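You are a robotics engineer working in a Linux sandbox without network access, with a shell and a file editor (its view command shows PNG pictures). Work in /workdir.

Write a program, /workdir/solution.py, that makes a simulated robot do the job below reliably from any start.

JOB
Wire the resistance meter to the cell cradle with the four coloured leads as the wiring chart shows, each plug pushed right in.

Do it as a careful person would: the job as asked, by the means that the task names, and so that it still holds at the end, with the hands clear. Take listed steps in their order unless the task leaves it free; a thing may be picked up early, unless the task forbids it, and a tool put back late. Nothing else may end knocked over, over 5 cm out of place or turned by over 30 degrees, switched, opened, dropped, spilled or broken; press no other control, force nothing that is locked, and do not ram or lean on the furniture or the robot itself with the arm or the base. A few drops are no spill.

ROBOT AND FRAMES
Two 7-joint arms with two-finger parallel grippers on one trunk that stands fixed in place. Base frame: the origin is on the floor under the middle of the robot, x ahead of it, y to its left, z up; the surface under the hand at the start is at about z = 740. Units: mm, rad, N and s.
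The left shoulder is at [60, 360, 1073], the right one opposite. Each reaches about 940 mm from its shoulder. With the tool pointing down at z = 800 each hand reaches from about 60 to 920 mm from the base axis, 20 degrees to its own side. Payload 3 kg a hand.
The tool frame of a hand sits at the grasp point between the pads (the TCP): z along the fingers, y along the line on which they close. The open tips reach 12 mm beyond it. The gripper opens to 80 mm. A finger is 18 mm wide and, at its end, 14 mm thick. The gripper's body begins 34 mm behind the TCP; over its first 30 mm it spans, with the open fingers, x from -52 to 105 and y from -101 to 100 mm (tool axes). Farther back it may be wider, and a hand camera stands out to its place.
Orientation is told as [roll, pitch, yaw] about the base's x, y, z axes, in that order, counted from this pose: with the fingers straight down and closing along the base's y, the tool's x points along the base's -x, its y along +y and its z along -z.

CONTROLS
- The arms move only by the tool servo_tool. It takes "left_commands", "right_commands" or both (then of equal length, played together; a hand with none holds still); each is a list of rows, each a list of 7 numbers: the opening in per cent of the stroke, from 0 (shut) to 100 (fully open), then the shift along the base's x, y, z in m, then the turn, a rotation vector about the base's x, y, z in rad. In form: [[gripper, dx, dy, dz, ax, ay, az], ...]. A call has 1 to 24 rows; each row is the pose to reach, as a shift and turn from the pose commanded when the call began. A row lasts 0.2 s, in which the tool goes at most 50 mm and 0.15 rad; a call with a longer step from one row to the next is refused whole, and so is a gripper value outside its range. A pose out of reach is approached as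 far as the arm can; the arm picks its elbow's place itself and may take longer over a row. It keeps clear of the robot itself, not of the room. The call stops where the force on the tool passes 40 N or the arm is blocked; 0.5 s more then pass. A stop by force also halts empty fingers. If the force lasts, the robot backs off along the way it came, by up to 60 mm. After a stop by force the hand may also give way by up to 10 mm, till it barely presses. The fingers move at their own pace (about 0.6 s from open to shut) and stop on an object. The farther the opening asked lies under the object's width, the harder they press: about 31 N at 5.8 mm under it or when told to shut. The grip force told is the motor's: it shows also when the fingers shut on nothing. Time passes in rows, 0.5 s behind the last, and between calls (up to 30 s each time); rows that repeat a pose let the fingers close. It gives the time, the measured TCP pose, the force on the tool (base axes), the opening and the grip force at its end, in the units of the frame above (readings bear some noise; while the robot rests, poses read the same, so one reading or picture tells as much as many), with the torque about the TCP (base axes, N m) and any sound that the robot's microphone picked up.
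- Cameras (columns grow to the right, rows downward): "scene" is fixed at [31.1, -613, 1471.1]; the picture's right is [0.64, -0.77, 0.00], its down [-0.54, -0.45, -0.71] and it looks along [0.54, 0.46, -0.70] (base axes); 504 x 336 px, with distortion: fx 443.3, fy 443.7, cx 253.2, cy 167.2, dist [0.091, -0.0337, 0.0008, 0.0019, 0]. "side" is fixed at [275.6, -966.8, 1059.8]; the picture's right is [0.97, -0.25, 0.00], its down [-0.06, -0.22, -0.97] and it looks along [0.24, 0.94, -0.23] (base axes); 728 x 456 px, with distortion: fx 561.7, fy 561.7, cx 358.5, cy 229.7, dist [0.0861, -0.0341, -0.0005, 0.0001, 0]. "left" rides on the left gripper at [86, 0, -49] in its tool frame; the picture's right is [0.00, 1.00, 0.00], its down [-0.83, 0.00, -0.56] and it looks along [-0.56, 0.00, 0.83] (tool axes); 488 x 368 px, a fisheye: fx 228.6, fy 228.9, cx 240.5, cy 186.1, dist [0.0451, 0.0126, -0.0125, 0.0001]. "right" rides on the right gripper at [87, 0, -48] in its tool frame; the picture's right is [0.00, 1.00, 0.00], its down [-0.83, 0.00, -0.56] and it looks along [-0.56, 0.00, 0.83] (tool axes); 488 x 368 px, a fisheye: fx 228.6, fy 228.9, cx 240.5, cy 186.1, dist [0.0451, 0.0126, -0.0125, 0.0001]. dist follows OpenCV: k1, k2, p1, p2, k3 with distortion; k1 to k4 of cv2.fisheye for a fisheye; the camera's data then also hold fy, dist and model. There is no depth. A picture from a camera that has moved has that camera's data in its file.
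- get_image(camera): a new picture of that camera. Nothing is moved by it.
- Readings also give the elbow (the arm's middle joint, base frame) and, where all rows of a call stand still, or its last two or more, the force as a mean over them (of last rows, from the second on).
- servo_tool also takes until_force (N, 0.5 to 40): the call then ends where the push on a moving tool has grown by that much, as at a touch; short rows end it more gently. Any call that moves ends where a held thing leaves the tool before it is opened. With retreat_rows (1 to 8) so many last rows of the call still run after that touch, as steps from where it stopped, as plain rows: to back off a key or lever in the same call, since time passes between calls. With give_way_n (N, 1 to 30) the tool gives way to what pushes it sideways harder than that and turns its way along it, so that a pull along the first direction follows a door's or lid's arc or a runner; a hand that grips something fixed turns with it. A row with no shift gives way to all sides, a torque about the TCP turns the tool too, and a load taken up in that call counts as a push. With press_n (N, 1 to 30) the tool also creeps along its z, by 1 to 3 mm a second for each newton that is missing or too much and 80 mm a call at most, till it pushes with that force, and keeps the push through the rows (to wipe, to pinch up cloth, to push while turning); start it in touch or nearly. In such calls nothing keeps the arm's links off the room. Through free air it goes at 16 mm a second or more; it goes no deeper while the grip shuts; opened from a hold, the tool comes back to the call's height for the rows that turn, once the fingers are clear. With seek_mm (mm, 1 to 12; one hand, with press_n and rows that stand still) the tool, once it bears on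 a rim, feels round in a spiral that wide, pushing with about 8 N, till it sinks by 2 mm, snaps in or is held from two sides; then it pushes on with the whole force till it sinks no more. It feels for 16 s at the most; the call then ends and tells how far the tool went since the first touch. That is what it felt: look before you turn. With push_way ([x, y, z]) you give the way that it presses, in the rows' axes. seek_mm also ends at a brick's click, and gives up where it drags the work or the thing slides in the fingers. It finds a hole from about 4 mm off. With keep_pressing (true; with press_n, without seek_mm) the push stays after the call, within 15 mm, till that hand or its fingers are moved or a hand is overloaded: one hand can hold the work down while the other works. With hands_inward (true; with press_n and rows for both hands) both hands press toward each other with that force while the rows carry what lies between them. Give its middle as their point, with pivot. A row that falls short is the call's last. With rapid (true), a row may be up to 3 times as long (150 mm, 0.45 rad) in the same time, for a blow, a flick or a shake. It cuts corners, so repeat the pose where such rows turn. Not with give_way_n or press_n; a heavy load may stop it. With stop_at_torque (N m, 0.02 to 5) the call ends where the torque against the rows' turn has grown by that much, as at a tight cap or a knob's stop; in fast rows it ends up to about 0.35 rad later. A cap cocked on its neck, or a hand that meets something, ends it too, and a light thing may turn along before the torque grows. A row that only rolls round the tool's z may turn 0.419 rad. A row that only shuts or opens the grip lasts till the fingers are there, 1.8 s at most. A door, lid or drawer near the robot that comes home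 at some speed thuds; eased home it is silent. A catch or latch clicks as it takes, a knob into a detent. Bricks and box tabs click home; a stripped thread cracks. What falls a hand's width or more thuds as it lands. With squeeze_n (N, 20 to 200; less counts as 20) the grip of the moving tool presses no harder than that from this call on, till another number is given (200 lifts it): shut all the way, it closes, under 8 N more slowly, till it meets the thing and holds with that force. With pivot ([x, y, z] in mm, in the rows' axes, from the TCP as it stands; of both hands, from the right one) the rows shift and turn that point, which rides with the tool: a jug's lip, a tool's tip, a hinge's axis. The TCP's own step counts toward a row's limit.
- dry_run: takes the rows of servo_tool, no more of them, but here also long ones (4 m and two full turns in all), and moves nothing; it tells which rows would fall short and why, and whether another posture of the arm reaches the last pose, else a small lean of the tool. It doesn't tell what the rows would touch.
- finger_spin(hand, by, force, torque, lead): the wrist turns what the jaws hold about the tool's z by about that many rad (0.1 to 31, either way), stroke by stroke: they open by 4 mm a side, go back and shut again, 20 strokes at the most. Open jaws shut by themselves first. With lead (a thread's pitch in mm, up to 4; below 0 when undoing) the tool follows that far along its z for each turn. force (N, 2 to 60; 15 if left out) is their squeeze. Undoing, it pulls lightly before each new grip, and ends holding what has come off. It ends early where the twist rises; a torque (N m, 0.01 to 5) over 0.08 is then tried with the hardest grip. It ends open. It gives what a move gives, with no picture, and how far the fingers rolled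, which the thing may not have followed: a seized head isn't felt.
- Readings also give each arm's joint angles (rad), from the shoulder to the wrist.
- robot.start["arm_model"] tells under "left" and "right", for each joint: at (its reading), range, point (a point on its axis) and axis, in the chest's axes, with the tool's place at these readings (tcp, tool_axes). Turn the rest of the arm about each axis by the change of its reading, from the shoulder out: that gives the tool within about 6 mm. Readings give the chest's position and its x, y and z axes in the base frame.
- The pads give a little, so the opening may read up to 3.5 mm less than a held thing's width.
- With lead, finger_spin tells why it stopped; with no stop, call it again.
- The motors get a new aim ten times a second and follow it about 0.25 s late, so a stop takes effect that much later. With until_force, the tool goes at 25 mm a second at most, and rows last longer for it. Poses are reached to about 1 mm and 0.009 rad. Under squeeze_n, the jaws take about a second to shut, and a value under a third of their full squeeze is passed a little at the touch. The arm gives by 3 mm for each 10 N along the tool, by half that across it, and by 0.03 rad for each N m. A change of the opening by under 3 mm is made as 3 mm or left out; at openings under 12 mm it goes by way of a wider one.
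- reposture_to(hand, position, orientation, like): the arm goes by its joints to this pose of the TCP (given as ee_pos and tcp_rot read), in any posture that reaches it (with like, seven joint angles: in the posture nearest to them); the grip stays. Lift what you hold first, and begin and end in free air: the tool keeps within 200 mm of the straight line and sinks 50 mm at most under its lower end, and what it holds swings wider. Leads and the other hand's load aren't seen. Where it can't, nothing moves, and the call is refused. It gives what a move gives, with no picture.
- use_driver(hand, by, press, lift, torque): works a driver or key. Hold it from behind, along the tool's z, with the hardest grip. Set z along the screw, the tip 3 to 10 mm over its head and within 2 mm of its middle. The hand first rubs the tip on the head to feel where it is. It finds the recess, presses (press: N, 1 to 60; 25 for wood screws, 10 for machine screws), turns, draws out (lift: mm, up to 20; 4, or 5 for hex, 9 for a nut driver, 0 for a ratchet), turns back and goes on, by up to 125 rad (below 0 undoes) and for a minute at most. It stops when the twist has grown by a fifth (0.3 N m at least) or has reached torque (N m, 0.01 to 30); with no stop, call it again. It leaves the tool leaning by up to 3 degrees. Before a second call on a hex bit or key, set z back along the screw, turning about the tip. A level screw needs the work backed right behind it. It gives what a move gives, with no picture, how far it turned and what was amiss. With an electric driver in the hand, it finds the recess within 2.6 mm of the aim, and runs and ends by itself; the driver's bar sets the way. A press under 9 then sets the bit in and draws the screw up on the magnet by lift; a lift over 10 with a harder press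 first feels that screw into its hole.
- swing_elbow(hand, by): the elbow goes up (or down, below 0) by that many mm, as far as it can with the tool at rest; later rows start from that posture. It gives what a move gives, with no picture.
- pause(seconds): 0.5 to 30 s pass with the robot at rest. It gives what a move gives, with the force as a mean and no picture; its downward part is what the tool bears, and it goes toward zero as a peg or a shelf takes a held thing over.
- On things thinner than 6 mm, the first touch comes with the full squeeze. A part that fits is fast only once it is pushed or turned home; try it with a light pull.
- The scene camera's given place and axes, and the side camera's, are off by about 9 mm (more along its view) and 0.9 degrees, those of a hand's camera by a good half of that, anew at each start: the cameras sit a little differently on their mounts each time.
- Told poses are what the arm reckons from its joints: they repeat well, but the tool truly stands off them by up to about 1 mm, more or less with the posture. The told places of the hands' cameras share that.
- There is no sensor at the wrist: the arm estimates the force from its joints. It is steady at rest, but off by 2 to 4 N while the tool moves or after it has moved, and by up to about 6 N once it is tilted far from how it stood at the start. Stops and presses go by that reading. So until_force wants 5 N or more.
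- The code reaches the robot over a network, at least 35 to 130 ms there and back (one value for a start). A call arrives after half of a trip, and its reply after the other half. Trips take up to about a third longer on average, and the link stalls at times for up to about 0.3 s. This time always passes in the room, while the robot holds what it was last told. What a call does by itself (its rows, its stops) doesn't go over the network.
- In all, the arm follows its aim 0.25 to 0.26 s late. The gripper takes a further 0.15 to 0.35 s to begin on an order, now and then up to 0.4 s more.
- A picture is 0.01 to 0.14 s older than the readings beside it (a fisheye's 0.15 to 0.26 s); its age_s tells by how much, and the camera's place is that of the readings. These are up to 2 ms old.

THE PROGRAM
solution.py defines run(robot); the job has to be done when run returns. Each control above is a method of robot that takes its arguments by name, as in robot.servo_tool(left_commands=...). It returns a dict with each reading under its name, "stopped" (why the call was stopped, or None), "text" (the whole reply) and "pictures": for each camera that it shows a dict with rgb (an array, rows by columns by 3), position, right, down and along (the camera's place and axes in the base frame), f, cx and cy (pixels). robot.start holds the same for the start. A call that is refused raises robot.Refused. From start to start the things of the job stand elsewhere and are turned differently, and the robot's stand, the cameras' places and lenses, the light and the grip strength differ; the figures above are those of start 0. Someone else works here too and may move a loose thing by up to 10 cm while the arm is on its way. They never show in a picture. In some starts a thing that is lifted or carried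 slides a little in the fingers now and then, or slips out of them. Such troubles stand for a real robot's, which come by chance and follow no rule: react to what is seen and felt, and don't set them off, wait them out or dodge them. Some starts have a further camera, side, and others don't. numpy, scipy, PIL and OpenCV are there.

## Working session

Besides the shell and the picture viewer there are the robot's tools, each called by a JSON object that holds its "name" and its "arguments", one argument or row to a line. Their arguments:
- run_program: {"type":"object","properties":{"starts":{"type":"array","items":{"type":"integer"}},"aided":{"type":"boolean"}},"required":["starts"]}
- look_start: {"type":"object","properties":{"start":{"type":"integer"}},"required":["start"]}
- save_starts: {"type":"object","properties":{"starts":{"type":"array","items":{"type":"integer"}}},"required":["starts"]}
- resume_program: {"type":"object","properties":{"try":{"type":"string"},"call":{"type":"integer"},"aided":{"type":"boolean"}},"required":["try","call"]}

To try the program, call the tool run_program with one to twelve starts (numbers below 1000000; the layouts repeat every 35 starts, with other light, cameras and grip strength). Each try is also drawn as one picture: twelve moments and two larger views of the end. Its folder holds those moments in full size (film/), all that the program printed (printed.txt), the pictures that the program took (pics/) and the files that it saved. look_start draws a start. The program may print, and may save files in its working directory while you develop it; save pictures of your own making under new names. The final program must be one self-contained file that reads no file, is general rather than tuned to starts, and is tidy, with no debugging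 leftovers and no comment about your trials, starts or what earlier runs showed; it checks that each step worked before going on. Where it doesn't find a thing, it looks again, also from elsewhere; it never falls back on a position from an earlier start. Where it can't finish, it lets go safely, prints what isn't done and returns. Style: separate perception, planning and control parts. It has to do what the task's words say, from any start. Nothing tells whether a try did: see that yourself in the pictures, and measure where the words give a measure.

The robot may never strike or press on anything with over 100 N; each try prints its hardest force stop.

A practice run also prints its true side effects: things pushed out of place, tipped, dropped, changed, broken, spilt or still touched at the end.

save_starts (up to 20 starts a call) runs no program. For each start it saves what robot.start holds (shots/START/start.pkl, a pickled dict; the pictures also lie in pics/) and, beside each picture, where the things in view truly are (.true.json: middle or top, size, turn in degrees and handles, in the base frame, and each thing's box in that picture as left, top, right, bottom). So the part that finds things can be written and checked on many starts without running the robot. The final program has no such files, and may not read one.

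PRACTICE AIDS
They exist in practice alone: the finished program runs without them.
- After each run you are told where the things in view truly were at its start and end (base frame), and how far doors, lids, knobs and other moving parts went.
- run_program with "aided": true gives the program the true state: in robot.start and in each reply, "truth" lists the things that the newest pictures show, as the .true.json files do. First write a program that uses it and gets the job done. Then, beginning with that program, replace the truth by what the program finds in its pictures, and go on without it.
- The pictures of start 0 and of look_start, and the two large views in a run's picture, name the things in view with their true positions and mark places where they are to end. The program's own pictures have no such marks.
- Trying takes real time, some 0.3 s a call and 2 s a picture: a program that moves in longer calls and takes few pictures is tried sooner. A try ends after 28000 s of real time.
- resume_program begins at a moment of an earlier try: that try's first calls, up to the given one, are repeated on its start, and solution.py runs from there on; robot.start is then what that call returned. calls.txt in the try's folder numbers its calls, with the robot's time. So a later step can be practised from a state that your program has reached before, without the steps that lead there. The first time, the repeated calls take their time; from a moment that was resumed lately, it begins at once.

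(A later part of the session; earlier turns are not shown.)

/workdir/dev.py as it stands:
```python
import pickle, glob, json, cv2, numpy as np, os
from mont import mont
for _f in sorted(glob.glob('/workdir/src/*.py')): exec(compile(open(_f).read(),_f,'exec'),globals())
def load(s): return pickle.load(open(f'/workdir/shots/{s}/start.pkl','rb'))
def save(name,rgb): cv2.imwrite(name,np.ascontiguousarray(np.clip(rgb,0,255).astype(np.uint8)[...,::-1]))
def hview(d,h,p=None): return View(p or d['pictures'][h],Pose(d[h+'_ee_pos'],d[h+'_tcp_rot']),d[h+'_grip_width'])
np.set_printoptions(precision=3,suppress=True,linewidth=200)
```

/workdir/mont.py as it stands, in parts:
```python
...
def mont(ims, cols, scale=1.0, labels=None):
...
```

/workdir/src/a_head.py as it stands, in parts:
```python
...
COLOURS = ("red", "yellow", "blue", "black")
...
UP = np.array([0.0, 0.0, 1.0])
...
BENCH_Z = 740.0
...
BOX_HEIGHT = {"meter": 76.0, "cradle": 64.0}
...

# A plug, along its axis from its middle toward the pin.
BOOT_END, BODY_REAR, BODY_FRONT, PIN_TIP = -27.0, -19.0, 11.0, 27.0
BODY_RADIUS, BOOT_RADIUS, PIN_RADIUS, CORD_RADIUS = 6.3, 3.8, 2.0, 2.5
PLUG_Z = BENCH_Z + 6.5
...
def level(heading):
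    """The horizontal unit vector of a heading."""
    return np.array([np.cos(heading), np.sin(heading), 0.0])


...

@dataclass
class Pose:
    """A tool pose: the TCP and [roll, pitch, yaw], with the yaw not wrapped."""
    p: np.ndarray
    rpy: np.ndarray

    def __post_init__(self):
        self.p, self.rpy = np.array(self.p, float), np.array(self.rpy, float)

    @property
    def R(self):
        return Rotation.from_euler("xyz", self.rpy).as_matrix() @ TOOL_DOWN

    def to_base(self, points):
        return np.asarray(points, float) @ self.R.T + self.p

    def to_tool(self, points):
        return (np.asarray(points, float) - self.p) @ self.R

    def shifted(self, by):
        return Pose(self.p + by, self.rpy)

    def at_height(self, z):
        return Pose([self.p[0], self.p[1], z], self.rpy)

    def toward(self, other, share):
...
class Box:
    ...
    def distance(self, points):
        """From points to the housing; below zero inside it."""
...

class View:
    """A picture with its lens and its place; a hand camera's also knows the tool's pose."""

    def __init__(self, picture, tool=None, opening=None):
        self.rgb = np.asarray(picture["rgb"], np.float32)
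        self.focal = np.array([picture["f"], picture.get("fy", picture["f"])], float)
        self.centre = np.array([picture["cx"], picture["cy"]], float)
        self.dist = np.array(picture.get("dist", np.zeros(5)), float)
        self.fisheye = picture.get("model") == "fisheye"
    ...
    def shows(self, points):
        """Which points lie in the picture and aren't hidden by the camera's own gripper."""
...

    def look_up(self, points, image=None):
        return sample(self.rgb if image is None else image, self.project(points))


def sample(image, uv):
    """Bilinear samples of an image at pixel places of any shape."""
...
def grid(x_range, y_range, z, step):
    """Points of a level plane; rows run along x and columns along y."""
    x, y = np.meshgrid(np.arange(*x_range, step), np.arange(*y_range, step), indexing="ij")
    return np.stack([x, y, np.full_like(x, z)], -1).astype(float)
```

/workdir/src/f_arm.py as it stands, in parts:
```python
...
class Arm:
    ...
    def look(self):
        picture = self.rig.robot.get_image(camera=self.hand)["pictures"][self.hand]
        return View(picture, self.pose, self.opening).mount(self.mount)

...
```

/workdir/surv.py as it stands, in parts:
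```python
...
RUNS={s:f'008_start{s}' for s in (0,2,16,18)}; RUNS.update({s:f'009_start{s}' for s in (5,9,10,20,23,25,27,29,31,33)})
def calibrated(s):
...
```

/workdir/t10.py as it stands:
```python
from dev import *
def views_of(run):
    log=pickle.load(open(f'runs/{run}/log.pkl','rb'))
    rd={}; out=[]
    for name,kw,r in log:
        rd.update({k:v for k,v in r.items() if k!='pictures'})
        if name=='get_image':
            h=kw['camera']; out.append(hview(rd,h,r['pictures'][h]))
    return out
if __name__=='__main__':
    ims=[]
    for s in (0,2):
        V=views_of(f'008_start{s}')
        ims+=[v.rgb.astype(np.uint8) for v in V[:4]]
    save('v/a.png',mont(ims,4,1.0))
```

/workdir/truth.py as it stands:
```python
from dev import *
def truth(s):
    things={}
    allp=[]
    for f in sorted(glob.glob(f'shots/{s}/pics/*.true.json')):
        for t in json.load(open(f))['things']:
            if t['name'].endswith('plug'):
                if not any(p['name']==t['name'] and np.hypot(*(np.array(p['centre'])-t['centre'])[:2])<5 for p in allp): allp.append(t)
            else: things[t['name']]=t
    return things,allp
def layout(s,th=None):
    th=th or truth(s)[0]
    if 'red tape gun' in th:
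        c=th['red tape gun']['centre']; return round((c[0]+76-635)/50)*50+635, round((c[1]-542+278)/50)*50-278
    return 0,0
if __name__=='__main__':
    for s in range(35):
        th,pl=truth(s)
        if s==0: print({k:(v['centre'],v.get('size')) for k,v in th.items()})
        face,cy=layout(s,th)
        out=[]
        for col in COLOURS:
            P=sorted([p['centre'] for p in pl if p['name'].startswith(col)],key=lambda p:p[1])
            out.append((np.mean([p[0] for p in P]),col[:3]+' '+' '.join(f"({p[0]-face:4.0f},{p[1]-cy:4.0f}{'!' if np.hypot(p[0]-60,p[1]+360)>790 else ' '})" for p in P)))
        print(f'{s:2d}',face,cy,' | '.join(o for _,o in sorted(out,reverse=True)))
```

View /workdir/v/a.png

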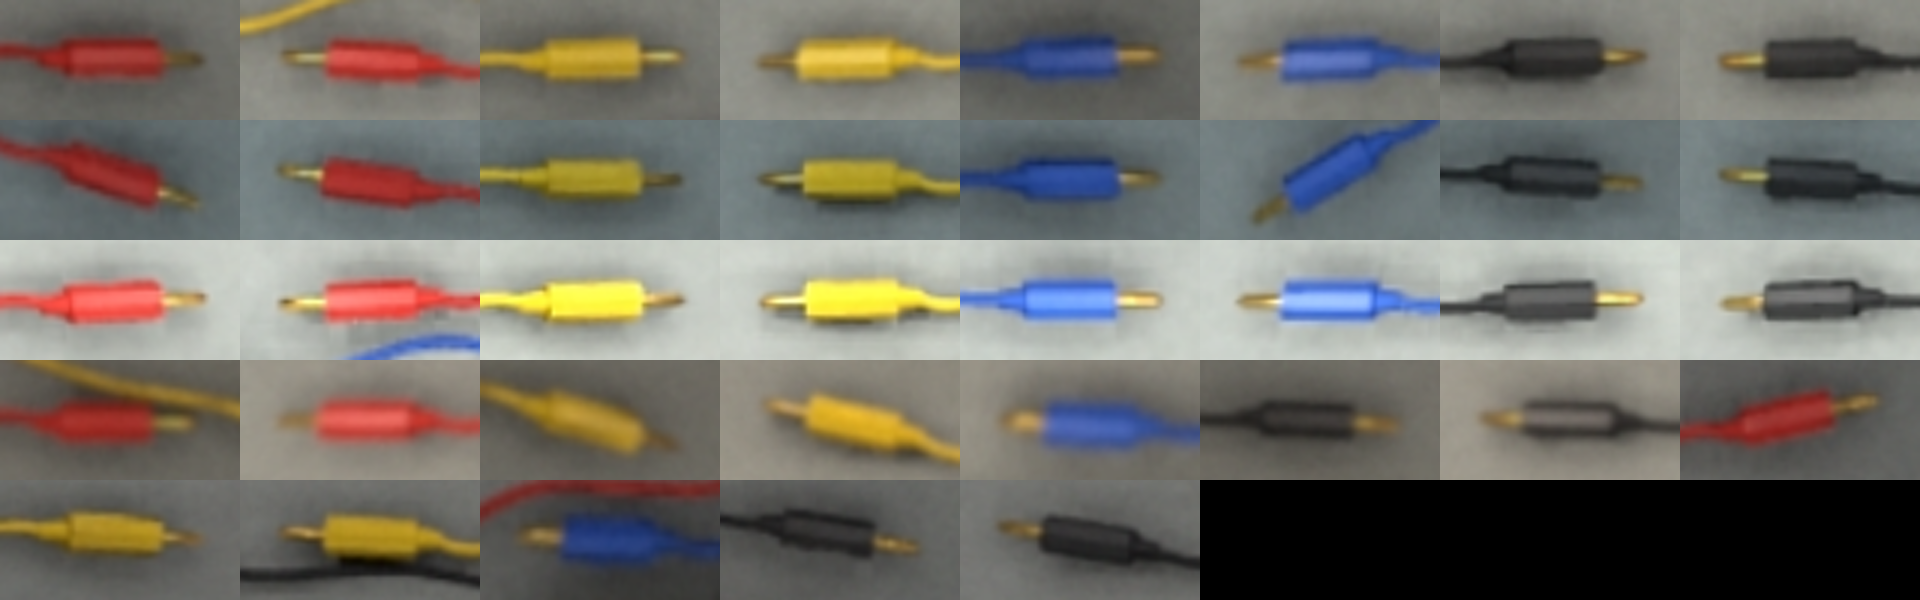

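```bash
cd /workdir && cat > src/c_things.py <<'E'

# ----------------------------------------------------------------------- colours

def tints(view, backdrop, width):
    """For each lead colour and for brass, a picture of how much each pixel has it, from 0 to 1.

    backdrop holds points of a colourless surface; things up to `width` pixels wide can be black.
    """
    white = np.median(view.look_up(backdrop[view.shows(backdrop)]), 0) + 1.0
    rgb = cv2.GaussianBlur(view.rgb, (0, 0), 0.6) / white.astype(np.float32)
    r, g, b = np.moveaxis(rgb, -1, 0)
    value = rgb.max(-1)
    scale = 0.5 * value + 0.25
    around = cv2.medianBlur(np.clip(value * 128, 0, 255).astype(np.uint8), int(1.5 * width) * 2 + 1) / 128.0
    around = np.clip(around, 0.55, 1.25)
    colourless = np.clip(2.0 - 5.0 * (value - rgb.min(-1)) / scale, 0, 1)
    maps = {"red": (r - g - 0.4 * np.abs(g - b)) / scale / 0.8,
            "yellow": (g - b - 0.3 * np.abs(r - g)) / scale / 0.65,
            "blue": (b - g - 0.7 * np.maximum(g - r, 0)) / scale / 0.42,
            "black": (0.92 - value / around) / 0.42 * colourless,
            "brass": (0.5 * (r + g) - b - 0.5 * np.abs(r - g)) / scale / 0.35}
    return {name: np.clip(image, 0, 1).astype(np.float32) for name, image in maps.items()}


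def disc_mean(image, radius):
    steps = np.arange(-int(radius), int(radius) + 1)
    disc = (np.hypot(steps[:, None], steps) <= radius).astype(np.float32)
    return cv2.filter2D(image.astype(np.float32), -1, disc / disc.sum(), borderType=cv2.BORDER_CONSTANT)


def peaks(image, apart, floor):
    """Indices of the local maxima over a floor, the highest first."""
    image, found = image.copy(), []
    while image.max() > floor and len(found) < 24:
        at = np.unravel_index(image.argmax(), image.shape)
        found.append(at)
        image[tuple(slice(max(i - apart, 0), i + apart + 1) for i in at)] = floor
    return found


# ----------------------------------------------------------------------- the chart

def read_chart(view, boxes):
    """{colour: {box name: socket index}} from the chart's two rows of coloured dots, or None."""
    cradle = boxes["cradle"]
    foot = (cradle.middle + boxes["meter"].middle) / 2 + cradle.inward * CHART_BEHIND_FACE
    foot[2] = BENCH_Z
    rising = UP * np.cos(CHART_TILT) + cradle.inward * np.sin(CHART_TILT)
    plane = (foot + np.arange(90.0, 360.0)[:, None, None] * rising
             + np.arange(190.0, -190.0, -1)[None, :, None] * cradle.left)
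    maps, shown = tints(view, plane[40:-60:4, 90:-90:4], 40), view.shows(plane)
    dots = {}
    for colour in COLOURS:
        flat = view.look_up(plane, maps[colour]) * shown
        dots[colour] = disc_mean(flat, 6.5) - 0.7 * disc_mean(flat, 16.0)
    ends = {colour: sorted(peaks(dots[colour], 60, 0.4)[:2]) for colour in COLOURS if colour != "black"}
    if any(len(pair) < 2 for pair in ends.values()):
        return None
    wiring = {colour: {} for colour in COLOURS}
    for end, name in enumerate(("cradle", "meter")):
        row = {colour: pair[end] for colour, pair in ends.items()}
        heights, places = np.array(list(row.values())).T
        line = np.polyval(np.polyfit(places, heights, 1), np.arange(plane.shape[1]))
        on_line = np.abs(np.arange(plane.shape[0])[:, None] - line) < 5
        black = peaks(dots["black"] * on_line, 30, 0.35)
        if not black or np.abs(line[places] - heights).max() > 6:
            return None
        row["black"] = black[0]
        order = sorted(row, key=lambda colour: row[colour][1])
        gaps = np.diff([row[colour][1] for colour in order])
        if gaps.min() < 0.8 * gaps.max():
            return None
        for index, colour in enumerate(order):
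            wiring[colour][name] = index
    return wiring
E
python - <<'E'
s=open('/workdir/src/a_head.py').read()
s=s.replace("\n# A plug, along","CHART_BEHIND_FACE, CHART_TILT = 117.0, 0.466\n\n# A plug, along")
open('/workdir/src/a_head.py','w').write(s)
E
cat > t12.py <<'E'
from surv import *
ims=[]
for s in RUNS:
    V,B=calibrated(s); v=V[2]
    w=read_chart(v,B); print(s,w and [(c[:3],w[c]['meter'],w[c]['cradle']) for c in COLOURS])
    cradle = B["cradle"]
    foot = (cradle.middle + B["meter"].middle) / 2 + cradle.inward * CHART_BEHIND_FACE; foot[2]=740
    rising = UP * np.cos(CHART_TILT) + cradle.inward * np.sin(CHART_TILT)
    plane = (foot + np.arange(90.0, 360.0)[:, None, None] * rising + np.arange(190.0, -190.0, -1)[None, :, None] * cradle.left)
    ims.append((v.look_up(plane)*v.shows(plane)[...,None])[::-1].astype(np.uint8))
save('v/a.png',mont(ims,5,0.8,list(RUNS)))
E
python t12.py
```

```text
0 [('red', 0, 1), ('yel', 1, 3), ('blu', 2, 0), ('bla', 3, 2)]
2 [('red', 0, 1), ('yel', 1, 3), ('blu', 2, 0), ('bla', 3, 2)]
16 [('red', 0, 1), ('yel', 1, 3), ('blu', 2, 0), ('bla', 3, 2)]
18 [('red', 0, 1), ('yel', 1, 3), ('blu', 2, 0), ('bla', 3, 2)]
5 [('red', 0, 1), ('yel', 1, 3), ('blu', 2, 0), ('bla', 3, 2)]
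9 [('red', 0, 1), ('yel', 1, 3), ('blu', 2, 0), ('bla', 3, 2)]
10 [('red', 0, 1), ('yel', 1, 3), ('blu', 2, 0), ('bla', 3, 2)]
20 [('red', 0, 1), ('yel', 1, 3), ('blu', 2, 0), ('bla', 3, 2)]
23 [('red', 0, 1), ('yel', 1, 3), ('blu', 2, 0), ('bla', 3, 2)]
25 [('red', 0, 1), ('yel', 1, 3), ('blu', 2, 0), ('bla', 3, 2)]
27 [('red', 0, 1), ('yel', 1, 3), ('blu', 2, 0), ('bla', 3, 2)]
29 [('red', 0, 1), ('yel', 1, 3), ('blu', 2, 0), ('bla', 3, 2)]
31 [('red', 0, 1), ('yel', 1, 3), ('blu', 2, 0), ('bla', 3, 2)]
33 [('red', 0, 1), ('yel', 1, 3), ('blu', 2, 0), ('bla', 3, 2)]
```

View /workdir/v/a.png

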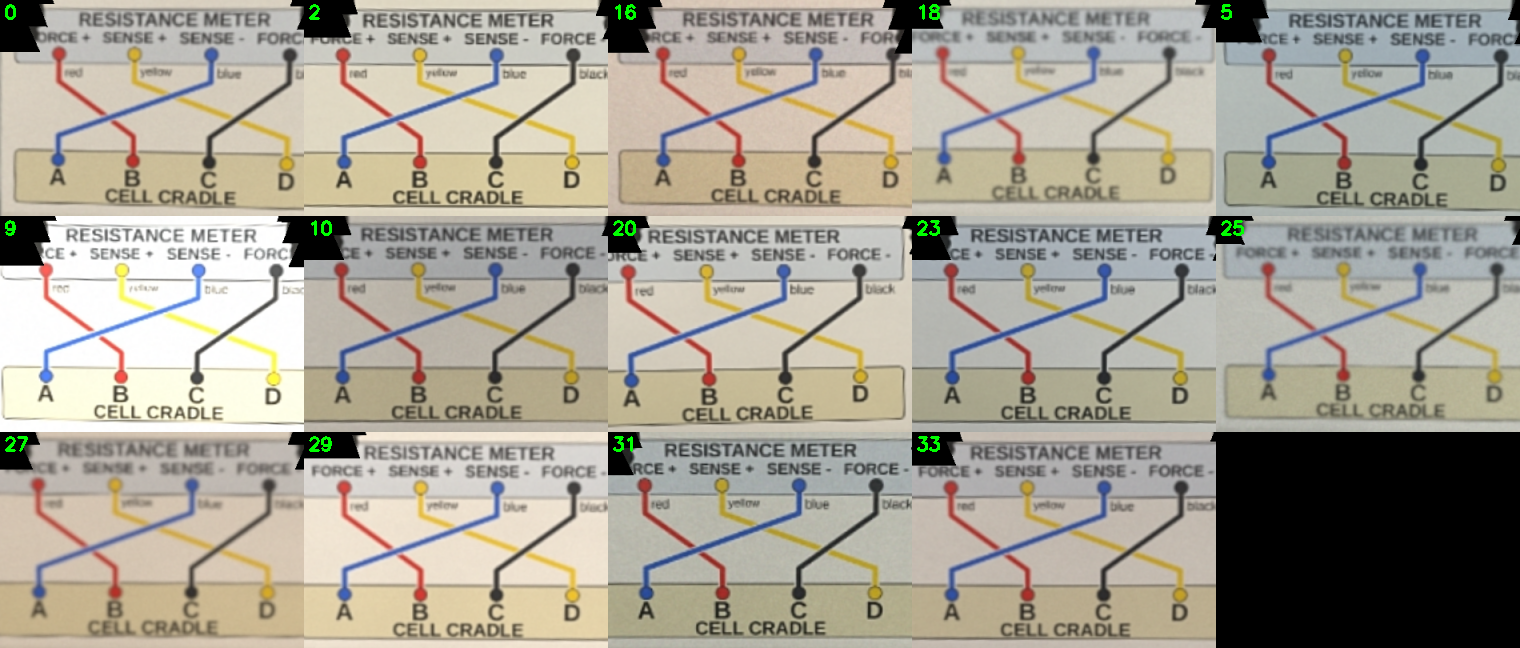

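```bash
cd /workdir && sed -i 's/np.arange(190.0, -190.0, -1)\[None, :, None\] \* cradle.left)/np.arange(230.0, -230.0, -1)[None, :, None] * cradle.left)/; s/plane\[40:-60:4, 90:-90:4\]/plane[40:-60:4, 120:-120:4]/' src/c_things.py && python - <<'E'
s=open('/workdir/src/a_head.py').read()
s=s.replace('''class View:''','''@dataclass
class Plug:
    """A plug: its middle, the heading and the rise of its pin, and how sure the sighting is."""
    colour: str
    middle: np.ndarray
    heading: float
    rise: float = 0.0
    score: float = 0.0

    @property
    def axis(self):
        return level(self.heading) * np.cos(self.rise) + UP * np.sin(self.rise)

    def along(self, distance):
        return self.middle + np.multiply.outer(distance, self.axis)

    def rims(self, start, end, radius):
        """Points round both ends of a cylinder on the plug's axis."""
        side = level(self.heading + np.pi / 2)
        turn = np.arange(16)[:, None] * np.pi / 8
        ring = radius * (np.cos(turn) * side + np.sin(turn) * np.cross(self.axis, side))
        return np.vstack([self.along(start) + ring, self.along(end) + ring])


class View:''')
s=s.replace('''    def look_up(self, points''','''    def rays(self, uv):
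        """The directions, in the base frame, in which pixels of a fisheye look."""
        xy = (np.asarray(uv, float) - self.centre) / self.focal
        bent = np.linalg.norm(xy, axis=-1, keepdims=True) + 1e-9
        angle, k = bent, self.dist
        for _ in range(6):
            a2 = np.minimum(angle * angle, 2.0)
            angle = bent / (1 + a2 * (k[0] + a2 * (k[1] + a2 * (k[2] + a2 * k[3]))))
        return np.concatenate([xy / bent * np.sin(angle), np.cos(angle)], -1) @ self.R.T

    def look_up(self, points''')
s=s.replace("CHART_BEHIND_FACE, CHART_TILT","BENCH_SPAN_X, BENCH_SPAN_Y = (-292.0, 60.0), (-218.0, 500.0)  # from the cradle's sockets\nCHART_BEHIND_FACE, CHART_TILT")
open('/workdir/src/a_head.py','w').write(s)
E
cat >> src/c_things.py <<'E'


# ----------------------------------------------------------------------- plugs and cords

class BenchView:
    """A picture of the bench, flattened at the plugs' height, with its tints."""

    def __init__(self, view, boxes):
        self.view = view
        x, y = np.round(boxes["cradle"].middle[:2])
        self.plane = grid(x + np.array(BENCH_SPAN_X), y + np.array(BENCH_SPAN_Y), PLUG_Z, 1.0)
        height = view.p[2] - PLUG_Z
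        self.slant = np.linalg.norm(self.plane[..., :2] - view.p[:2], axis=-1) / height
        self.shown = view.shows(self.plane) & (self.slant < 1.25)
        for box in boxes.values():
            for lift in (0.0, 0.5, 1.0):
                share = lift * (BOX_HEIGHT[box.name] - 6.0) / height
                self.shown &= box.distance(self.plane + (view.p - self.plane) * share) > 0.5
        backdrop = self.plane[::6, ::6][self.shown[::6, ::6]]
        self.tints = tints(view, backdrop, 2 * BODY_RADIUS * view.focal[0] / height)
        self.flat = {name: view.look_up(self.plane, image) * self.shown for name, image in self.tints.items()}

    def at(self, image, points):
        return sample(image, (points[..., :2] - self.plane[0, 0, :2])[..., ::-1])

    def find_plugs(self, colour):
        thick = disc_mean(self.flat[colour], 5.5)
        found = [self.match_plug(colour, self.plane[at]) for at in peaks(thick - disc_mean(thick, 14.0), 12, 0.25)]
        return distinct([plug for plug in found if plug.score > 0.5])

    def match_plug(self, colour, near):
        """The best fit of a plug's outline close to a place."""
        headings = np.arange(-np.pi, np.pi, np.pi / 30)
        axes = np.stack([np.stack([level(h), level(h + np.pi / 2)]) for h in headings])
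        shifts = np.array(list(itertools.product(np.arange(-7.0, 16, 2), (-3.0, -1.5, 0.0, 1.5, 3.0))))

        def read(name, along, across):
            spots = shifts[:, None] + np.array(list(itertools.product(along, across)), float)
            return self.at(self.flat[name], near + np.einsum("spi,hij->hspj", spots, axes))

        body = np.sort(read(colour, np.linspace(-17, 9, 7), (-4.3, 0, 4.3)), -1)[..., 2:].mean(-1)
        flanks = read(colour, np.linspace(-16, 8, 5), (-9.5, 9.5)).mean(-1)
        shoulders = read(colour, (-25, 14.5), (-6, 6)).mean(-1)
        boot = read(colour, (-22, -26, -30, -34), (0,)).mean(-1)
        ahead = read(colour, (31, 35) if colour == "yellow" else (16, 21, 26, 31), (0,)).mean(-1)
        pin = read("brass", (15, 19, 23), (0,)).mean(-1)
        score = 1.3 * body - 0.6 - 0.6 * flanks - 0.4 * shoulders + 0.25 * (boot - ahead) + 0.25 * pin
        h, s = np.unravel_index(score.argmax(), score.shape)
        return Plug(colour, near + shifts[s] @ axes[h], headings[h], score=float(score[h, s]))


def distinct(plugs):
    """The sightings without their weaker doubles, the surest first."""
    kept = []
    for plug in sorted(plugs, key=lambda plug: -plug.score):
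        apart = [np.linalg.norm(plug.along(np.array([-14.0, -4, 6]))[:, None] - other.along(np.array([-14.0, -4, 6])),
                                axis=-1).min() for other in kept]
        if min(apart, default=np.inf) > 10.0:
            kept.append(plug)
    return kept
E
cat > t13.py <<'E'
from surv import *
import time
for s in RUNS:
    V,B=calibrated(s); th,pl=truth(s); t=time.time()
    BV=[BenchView(v,B) for v in V[:2]]; t1=time.time()-t
    out=[]
    for c in COLOURS:
        P=distinct([p for b in BV for p in b.find_plugs(c)])
        T=np.array([p['centre'] for p in pl if p['name'].startswith(c)])
        out.append(c[:3]+' '+' '.join(f"{p.score:.2f}/{np.linalg.norm((T-p.middle)[:,:2],axis=1).min():.0f}/{np.degrees(p.heading):.0f}" for p in P))
    print(s,' | '.join(out),f'{t1:.1f} {time.time()-t:.1f}')
E
python t13.py
```

```text
0 red 1.03/1/-96 1.01/3/90 | yel 1.09/3/90 1.04/3/-90 | blu 1.03/1/90 0.97/2/-90 | bla 1.12/1/-90 1.00/1/90 0.51/31/-84 0.7 4.7
2 red 1.07/1/-96 1.04/1/84 | yel 1.13/2/90 1.09/2/-90 0.56/80/102 0.52/178/-90 0.52/55/-84 0.50/105/-102 | blu 0.90/2/-90 0.68/5/90 | bla 1.08/0/-90 0.99/0/90 0.6 4.4
16 red 0.91/2/-90 0.81/0/90 | yel 1.09/1/90 1.03/1/-90 0.51/78/102 | blu 1.04/2/90 1.01/3/-90 | bla 1.09/0/-90 1.01/0/90 0.6 4.5
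18 red 0.93/2/96 0.83/1/-90 | yel 1.02/2/90 1.01/1/-90 | blu 0.96/1/-84 0.84/3/96 | bla 1.00/1/-90 0.89/2/90 0.7 4.6
5 red 1.06/1/-96 1.00/1/72 | yel 1.09/1/90 1.06/3/-90 0.53/35/90 | blu 1.04/1/90 1.03/1/-60 | bla 1.09/1/-96 0.94/2/90 0.6 4.6
9 red 1.07/1/-90 1.03/1/90 | yel 1.10/1/-90 1.10/1/90 0.54/66/108 0.54/191/-84 0.52/193/-84 0.52/108/-102 0.51/135/-102 | blu 1.01/1/90 0.92/1/-90 | bla 1.03/1/96 1.00/0/-90 0.6 4.8
10 red 1.10/2/-90 1.04/1/90 | yel 1.09/1/-90 1.08/0/90 0.52/82/102 | blu 1.03/3/-96 0.98/2/84 | bla 1.06/1/-90 0.89/1/90 0.7 5.0
20 red 1.11/1/90 1.05/3/-90 | yel 1.06/2/-90 1.05/1/90 0.65/48/-72 0.55/113/84 0.52/190/-84 0.51/92/-90 0.51/146/90 0.50/201/108 | blu 1.00/2/-96 0.90/1/84 | bla 1.07/1/-96 1.04/2/90 0.57/165/108 0.52/171/-120 0.51/134/90 0.51/139/-90 0.7 5.1
23 red 1.03/1/108 0.90/0/-90 | yel 1.11/1/90 1.08/2/-90 0.51/80/102 | blu 1.00/2/-96 0.86/4/84 | bla 0.73/4/90 0.57/6/-90 0.7 4.8
25 red 1.04/1/90 1.03/0/-90 | yel 1.00/3/90 0.98/1/-90 | blu 0.99/2/-96 0.86/3/84 | bla 0.97/0/96 0.95/1/-90 0.8 5.1
27 red 1.01/0/90 0.91/4/-90 | yel 1.00/1/-102 0.91/2/72 | blu 0.85/1/-90 0.77/2/90 | bla 0.93/1/90 0.56/1/-90 0.52/196/102 0.8 5.2
29 red 1.08/1/-90 1.02/3/90 | yel 1.09/1/-90 1.04/4/90 0.51/50/-78 | blu 0.96/2/96 0.87/1/-84 | bla 1.03/1/-96 0.94/2/84 0.64/113/-102 0.57/83/102 0.6 5.1
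31 red 1.07/1/-102 0.95/4/84 | yel 1.13/1/108 1.09/3/-90 0.69/194/48 0.58/135/-78 0.57/96/84 0.57/37/84 0.57/209/-126 0.54/130/-78 0.50/77/108 | blu 1.04/2/-90 1.03/4/84 | bla 1.00/2/-96 1.00/3/96 0.61/32/-96 0.6 4.4
33 red 1.03/3/102 0.77/3/-78 | yel 1.05/2/-96 1.04/3/84 0.50/72/102 | blu 0.86/2/-96 0.65/1/84 | bla 1.05/1/-102 0.91/4/84 0.70/66/96 0.66/106/-102 0.6 4.3
```

```bash
cd /workdir && cat > t14.py <<'E'
from surv import *
ims=[]
for s,k in ((23,0),(27,0),(33,0),(31,0),(20,0),(9,1)):
    V,B=calibrated(s); b=BenchView(V[k],B)
    sl=np.s_[::-1,::-1]; cut=np.s_[:,330:] if k==0 else np.s_[:,:388]
    f=b.flat
    col=np.stack([f['red']+f['yellow'],f['yellow'],f['blue']],-1)*255
    ims+=[np.clip(x,0,255).astype(np.uint8)[sl][cut] for x in (b.view.look_up(b.plane)*b.shown[...,None],col,np.stack([f['black']]*3,-1)*255)]
save('v/a.png',mont(ims,6,0.85))
E
python t14.py
```

```text
(no output)
```

View /workdir/v/a.png

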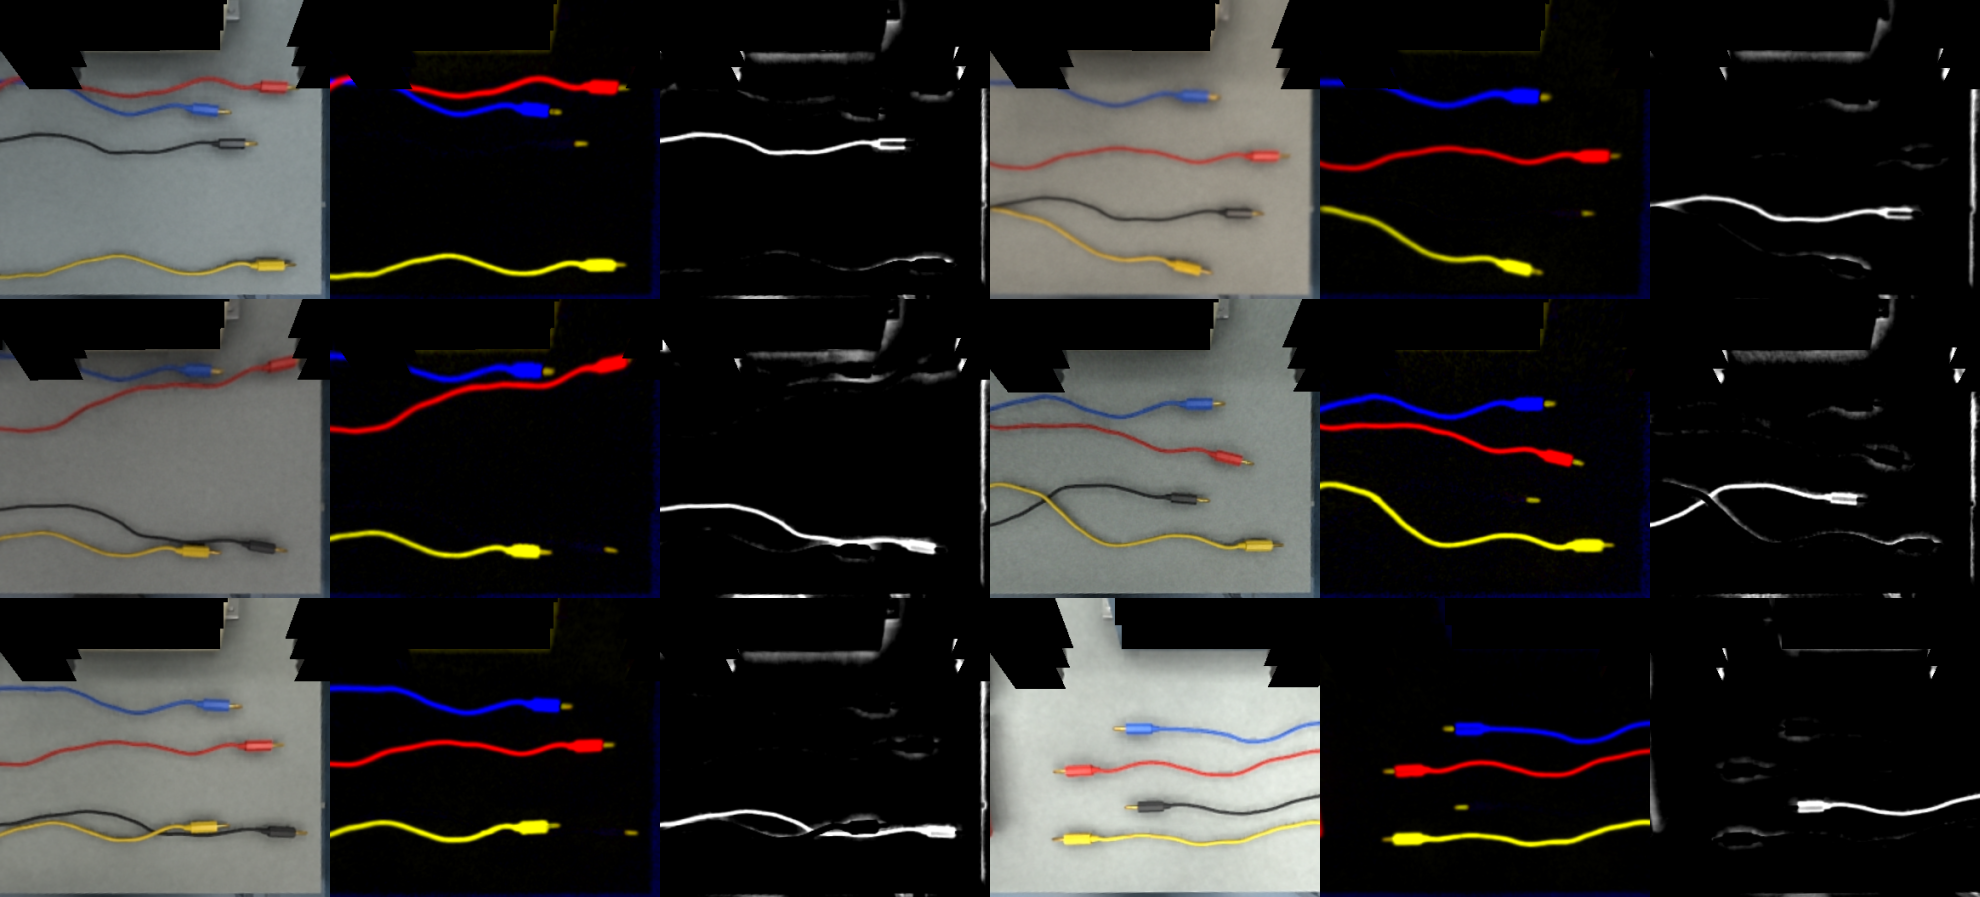

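```bash
cd /workdir && python - <<'E'
s=open('src/c_things.py').read()
s=s.replace('''    return {name: np.clip(image, 0, 1).astype(np.float32) for name, image in maps.items()}
''','''    maps = {name: np.clip(image, 0, None).astype(np.float32) for name, image in maps.items()}
    size = int(0.3 * width) * 2 + 1
    disc = cv2.getStructuringElement(cv2.MORPH_ELLIPSE, (size, size))
    coloured = np.maximum(np.maximum(maps["red"], maps["yellow"]), maps["blue"])
    maps["black"] = cv2.morphologyEx(maps["black"], cv2.MORPH_CLOSE, disc) * np.clip(1.3 - 2 * coloured, 0, 1)
    return {name: image / np.maximum(cv2.dilate(image, disc), 1.0) for name, image in maps.items()}
''')
s=s.replace('''        body = np.sort(read(colour, np.linspace(-17, 9, 7), (-4.3, 0, 4.3)), -1)[..., 2:].mean(-1)
''','''        slices = [read(colour, np.linspace(-16.5, 8.5, 8), (across,)) for across in (-4.4, 0, 4.4)]
        body = np.sort(np.min(slices, 0), -1)[..., 1:].mean(-1)
''')
s=s.replace("score = 1.3 * body - 0.6 - 0.6 * flanks - 0.4 * shoulders + 0.25 * (boot - ahead) + 0.25 * pin","score = 1.2 * body - 0.4 - 0.6 * flanks - 0.4 * shoulders + 0.25 * (boot - ahead) + 0.25 * pin")
s=s.replace("plug.score > 0.5]","plug.score > 0.4]")
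s=s.replace("peaks(thick - disc_mean(thick, 14.0), 12, 0.25)]","peaks(thick, 12, 0.6)]")
open('src/c_things.py','w').write(s)
E
python t13.py
```

```text
0 red 0.98/0/-96 0.95/2/90 | yel 1.00/2/90 0.89/2/-90 | blu 1.00/1/90 0.93/3/-90 | bla 1.01/1/-90 0.90/2/90 0.6 2.3
2 red 1.01/2/84 1.00/2/-96 | yel 1.00/3/90 0.88/2/-90 | blu 0.92/2/-90 0.63/5/90 | bla 1.06/1/90 1.06/1/-90 0.6 2.0
16 red 0.90/1/-90 0.76/1/90 | yel 0.91/2/90 0.81/2/-90 | blu 1.01/1/90 0.94/2/-90 | bla 0.98/0/-90 0.90/1/90 0.6 2.4
18 red 0.91/2/102 0.79/2/-84 | yel 0.81/3/-90 0.80/2/90 | blu 0.92/2/-84 0.83/3/96 | bla 0.98/1/-90 0.84/1/90 0.5 2.0
5 red 0.98/2/-96 0.94/3/72 | yel 0.91/2/90 0.89/3/-90 | blu 0.96/3/-60 0.96/2/90 | bla 1.01/1/-96 0.95/2/84 0.6 2.2
9 red 0.94/2/90 0.91/0/-90 | yel 0.86/3/90 0.81/3/-90 | blu 0.82/1/90 0.61/2/-90 | bla 1.06/1/-90 1.06/2/90 0.6 1.6
10 red 1.09/1/-90 0.99/1/90 | yel 0.91/2/90 0.89/2/-90 | blu 0.98/2/84 0.98/3/-96 | bla 0.95/1/-90 0.87/1/90 0.6 2.1
20 red 1.06/1/90 0.93/3/-90 | yel 0.90/1/90 0.90/3/-90 | blu 0.99/2/-96 0.93/0/84 | bla 1.09/1/90 0.97/2/-96 0.6 2.4
23 red 1.00/1/108 0.88/0/-90 | yel 0.95/0/90 0.89/2/-90 | blu 0.98/2/-96 0.88/4/84 | bla 1.05/2/-90 1.02/1/90 0.6 2.7
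25 red 0.97/2/90 0.94/1/-90 | yel 0.82/3/90 0.79/1/-90 | blu 0.96/2/-96 0.89/3/84 | bla 0.91/1/96 0.84/0/-90 0.6 2.0
27 red 0.96/0/90 0.90/4/-90 | yel 0.83/1/-102 0.82/2/72 | blu 0.85/2/-90 0.79/1/90 | bla 0.94/1/90 0.80/1/-90 0.6 2.0
29 red 1.00/1/-90 1.00/3/90 | yel 0.93/2/-90 0.86/4/90 | blu 0.97/3/96 0.87/2/-84 | bla 1.05/2/84 0.91/2/-96 0.5 2.0
31 red 1.02/2/-102 0.91/4/84 | yel 1.00/2/108 0.91/2/-90 | blu 1.01/2/-90 0.94/5/84 | bla 1.03/3/-96 0.95/3/96 0.5 2.2
33 red 1.02/2/102 0.77/3/-78 | yel 0.93/2/-96 0.86/3/84 | blu 0.84/1/-96 0.65/1/84 | bla 0.99/3/84 0.92/2/-102 0.5 2.1
```

```bash
cd /workdir && python - <<'E'
import pickle
d=pickle.load(open('shots/0/start.pkl','rb'))
for h in ('left','right'):
    m=d['arm_model'][h]; print(h,[ (j['range']) for j in m['joints']] if 'joints' in m else m.keys())
print(d['arm_model']['right'])
E
grep -n -i "heard\|snap" runs/007_start0/printed.txt | head -5; cat runs/007_start0/solution.py | tail -40
```

```text
left dict_keys(['at', 'range', 'point', 'axis', 'slides', 'tcp', 'tool_axes'])
right dict_keys(['at', 'range', 'point', 'axis', 'slides', 'tcp', 'tool_axes'])
{'at': [-0.05794, -0.5517, 0.00803, 2.59338, 0.00471, 1.09938, -0.05358], 'range': [[-2.86234, 2.86234], [-1.72788, 1.72788], [-2.86234, 2.86234], [0.10472, 3.03687], [-2.86234, 2.86234], [-0.57596, 3.12414], [-3.64774, 2.07694]], 'point': [[60.0, -360.0, 0.0], [60.0, -360.0, 0.0], [-105.3, -350.4, 269.1], [-35.2, -353.8, 312.4], [344.0, -373.6, 211.6], [344.0, -373.6, 211.6], [431.9, -378.3, 104.7]], 'axis': [[0.0, 0.0, 1.0], [0.0579, 0.9983, 0.0], [-0.5232, 0.0304, 0.8517], [0.0511, 0.9987, -0.0042], [0.8898, -0.0475, -0.4538], [0.0533, 0.9986, 0.0], [0.0004, 0.0, -1.0]], 'slides': [False, False, False, False, False, False, False], 'tcp': [431.9, -378.3, 4.7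], 'tool_axes': [[-1.0, -0.0004, -0.0004], [-0.0004, 1.0, 0.0], [0.0004, 0.0, -1.0]]}
39:['heard: snap']
        if g is not None: s.g[h]=g
        for it in range(its):
            r=s.r; p0=np.array(r[h+'_ee_pos']); Rm=tool_R(r[h+'_tcp_rot'])
            d=np.array(p)-p0; w=Rot.from_matrix(tool_R(rpy)@Rm.T).as_rotvec()
            if it and np.linalg.norm(d)<tol and np.linalg.norm(w)<0.01: break
            e0=np.array(r[h+'_tcp_rot']); de=np.array(rpy)-e0
            n=max(1,int(np.ceil(max(np.linalg.norm(d)/step,np.linalg.norm(de)/0.11))))
            rows=[[s.g[h],*(d*k/n/1000),*Rot.from_matrix(tool_R(e0+de*k/n)@Rm.T).as_rotvec()] for k in range(1,min(n,22)+1)]
            rows+=[rows[-1]]*2
            s.r=s.robot.servo_tool(**{h+'_commands':rows},**kw)
            if s.r['stopped']: break
        s.show(h,'move%d'%it)
    def rel(s,h,d,n=1,hold=2,**kw):
        d=np.array(d,float); rows=[[s.g[h],*(d*k/n/1000),0,0,0] for k in range(1,n+1)]; rows+=[rows[-1]]*hold
        s.r=s.robot.servo_tool(**{h+'_commands':rows},**kw); s.show(h,'rel %s'%d)
    def grip(s,h,g,**kw):
        s.g[h]=g; s.r=s.robot.servo_tool(**{h+'_commands':[[g,0,0,0,0,0,0]]*3},**kw); s.show(h,'grip')
    def snap(s,c):
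        r=s.robot.get_image(camera=c); p=r['pictures'][c]; p['cam']=c; p['r']={k:v for k,v in s.r.items() if k not in('pictures',)}; s.log.append(p); pickle.dump(s.log,open('log.pkl','wb')); return p
def run(robot):
    x=X(robot); x.g['right']=100; h='right'
    def looks():
        x.move(h,[600,-347,880],[0,0,0],g=100)
        x.move(h,[680,-347,850],[0,0.25,0]); x.snap('right')
        x.move(h,[620,-400,850],[0,0,-1.2]); x.snap('right')
        x.move(h,[600,-347,880],[0,0,0])
    looks()
    x.move(h,[591,-347,810],[0,-0.2,0],g=25)
    x.move(h,[591,-347,781],[0,-0.2,0],step=10)
    x.snap('right'); x.snap('side')
    x.grip(h,0); x.snap('right'); x.snap('side')
    for k in range(16):
        x.rel('right',[2,0,0],2)
        print([l for l in x.r['text'].split('\n') if not l.startswith(('left','right_','chest','clock','right joints'))])
        if x.r['stopped'] or abs(x.r['right_ft_force'][0])>33: break
    x.snap('right'); x.snap('side')
    x.rel('right',[-11,0,0],2)
    x.grip(h,24)
    x.rel('right',[0,0,30],3)
    looks()
```

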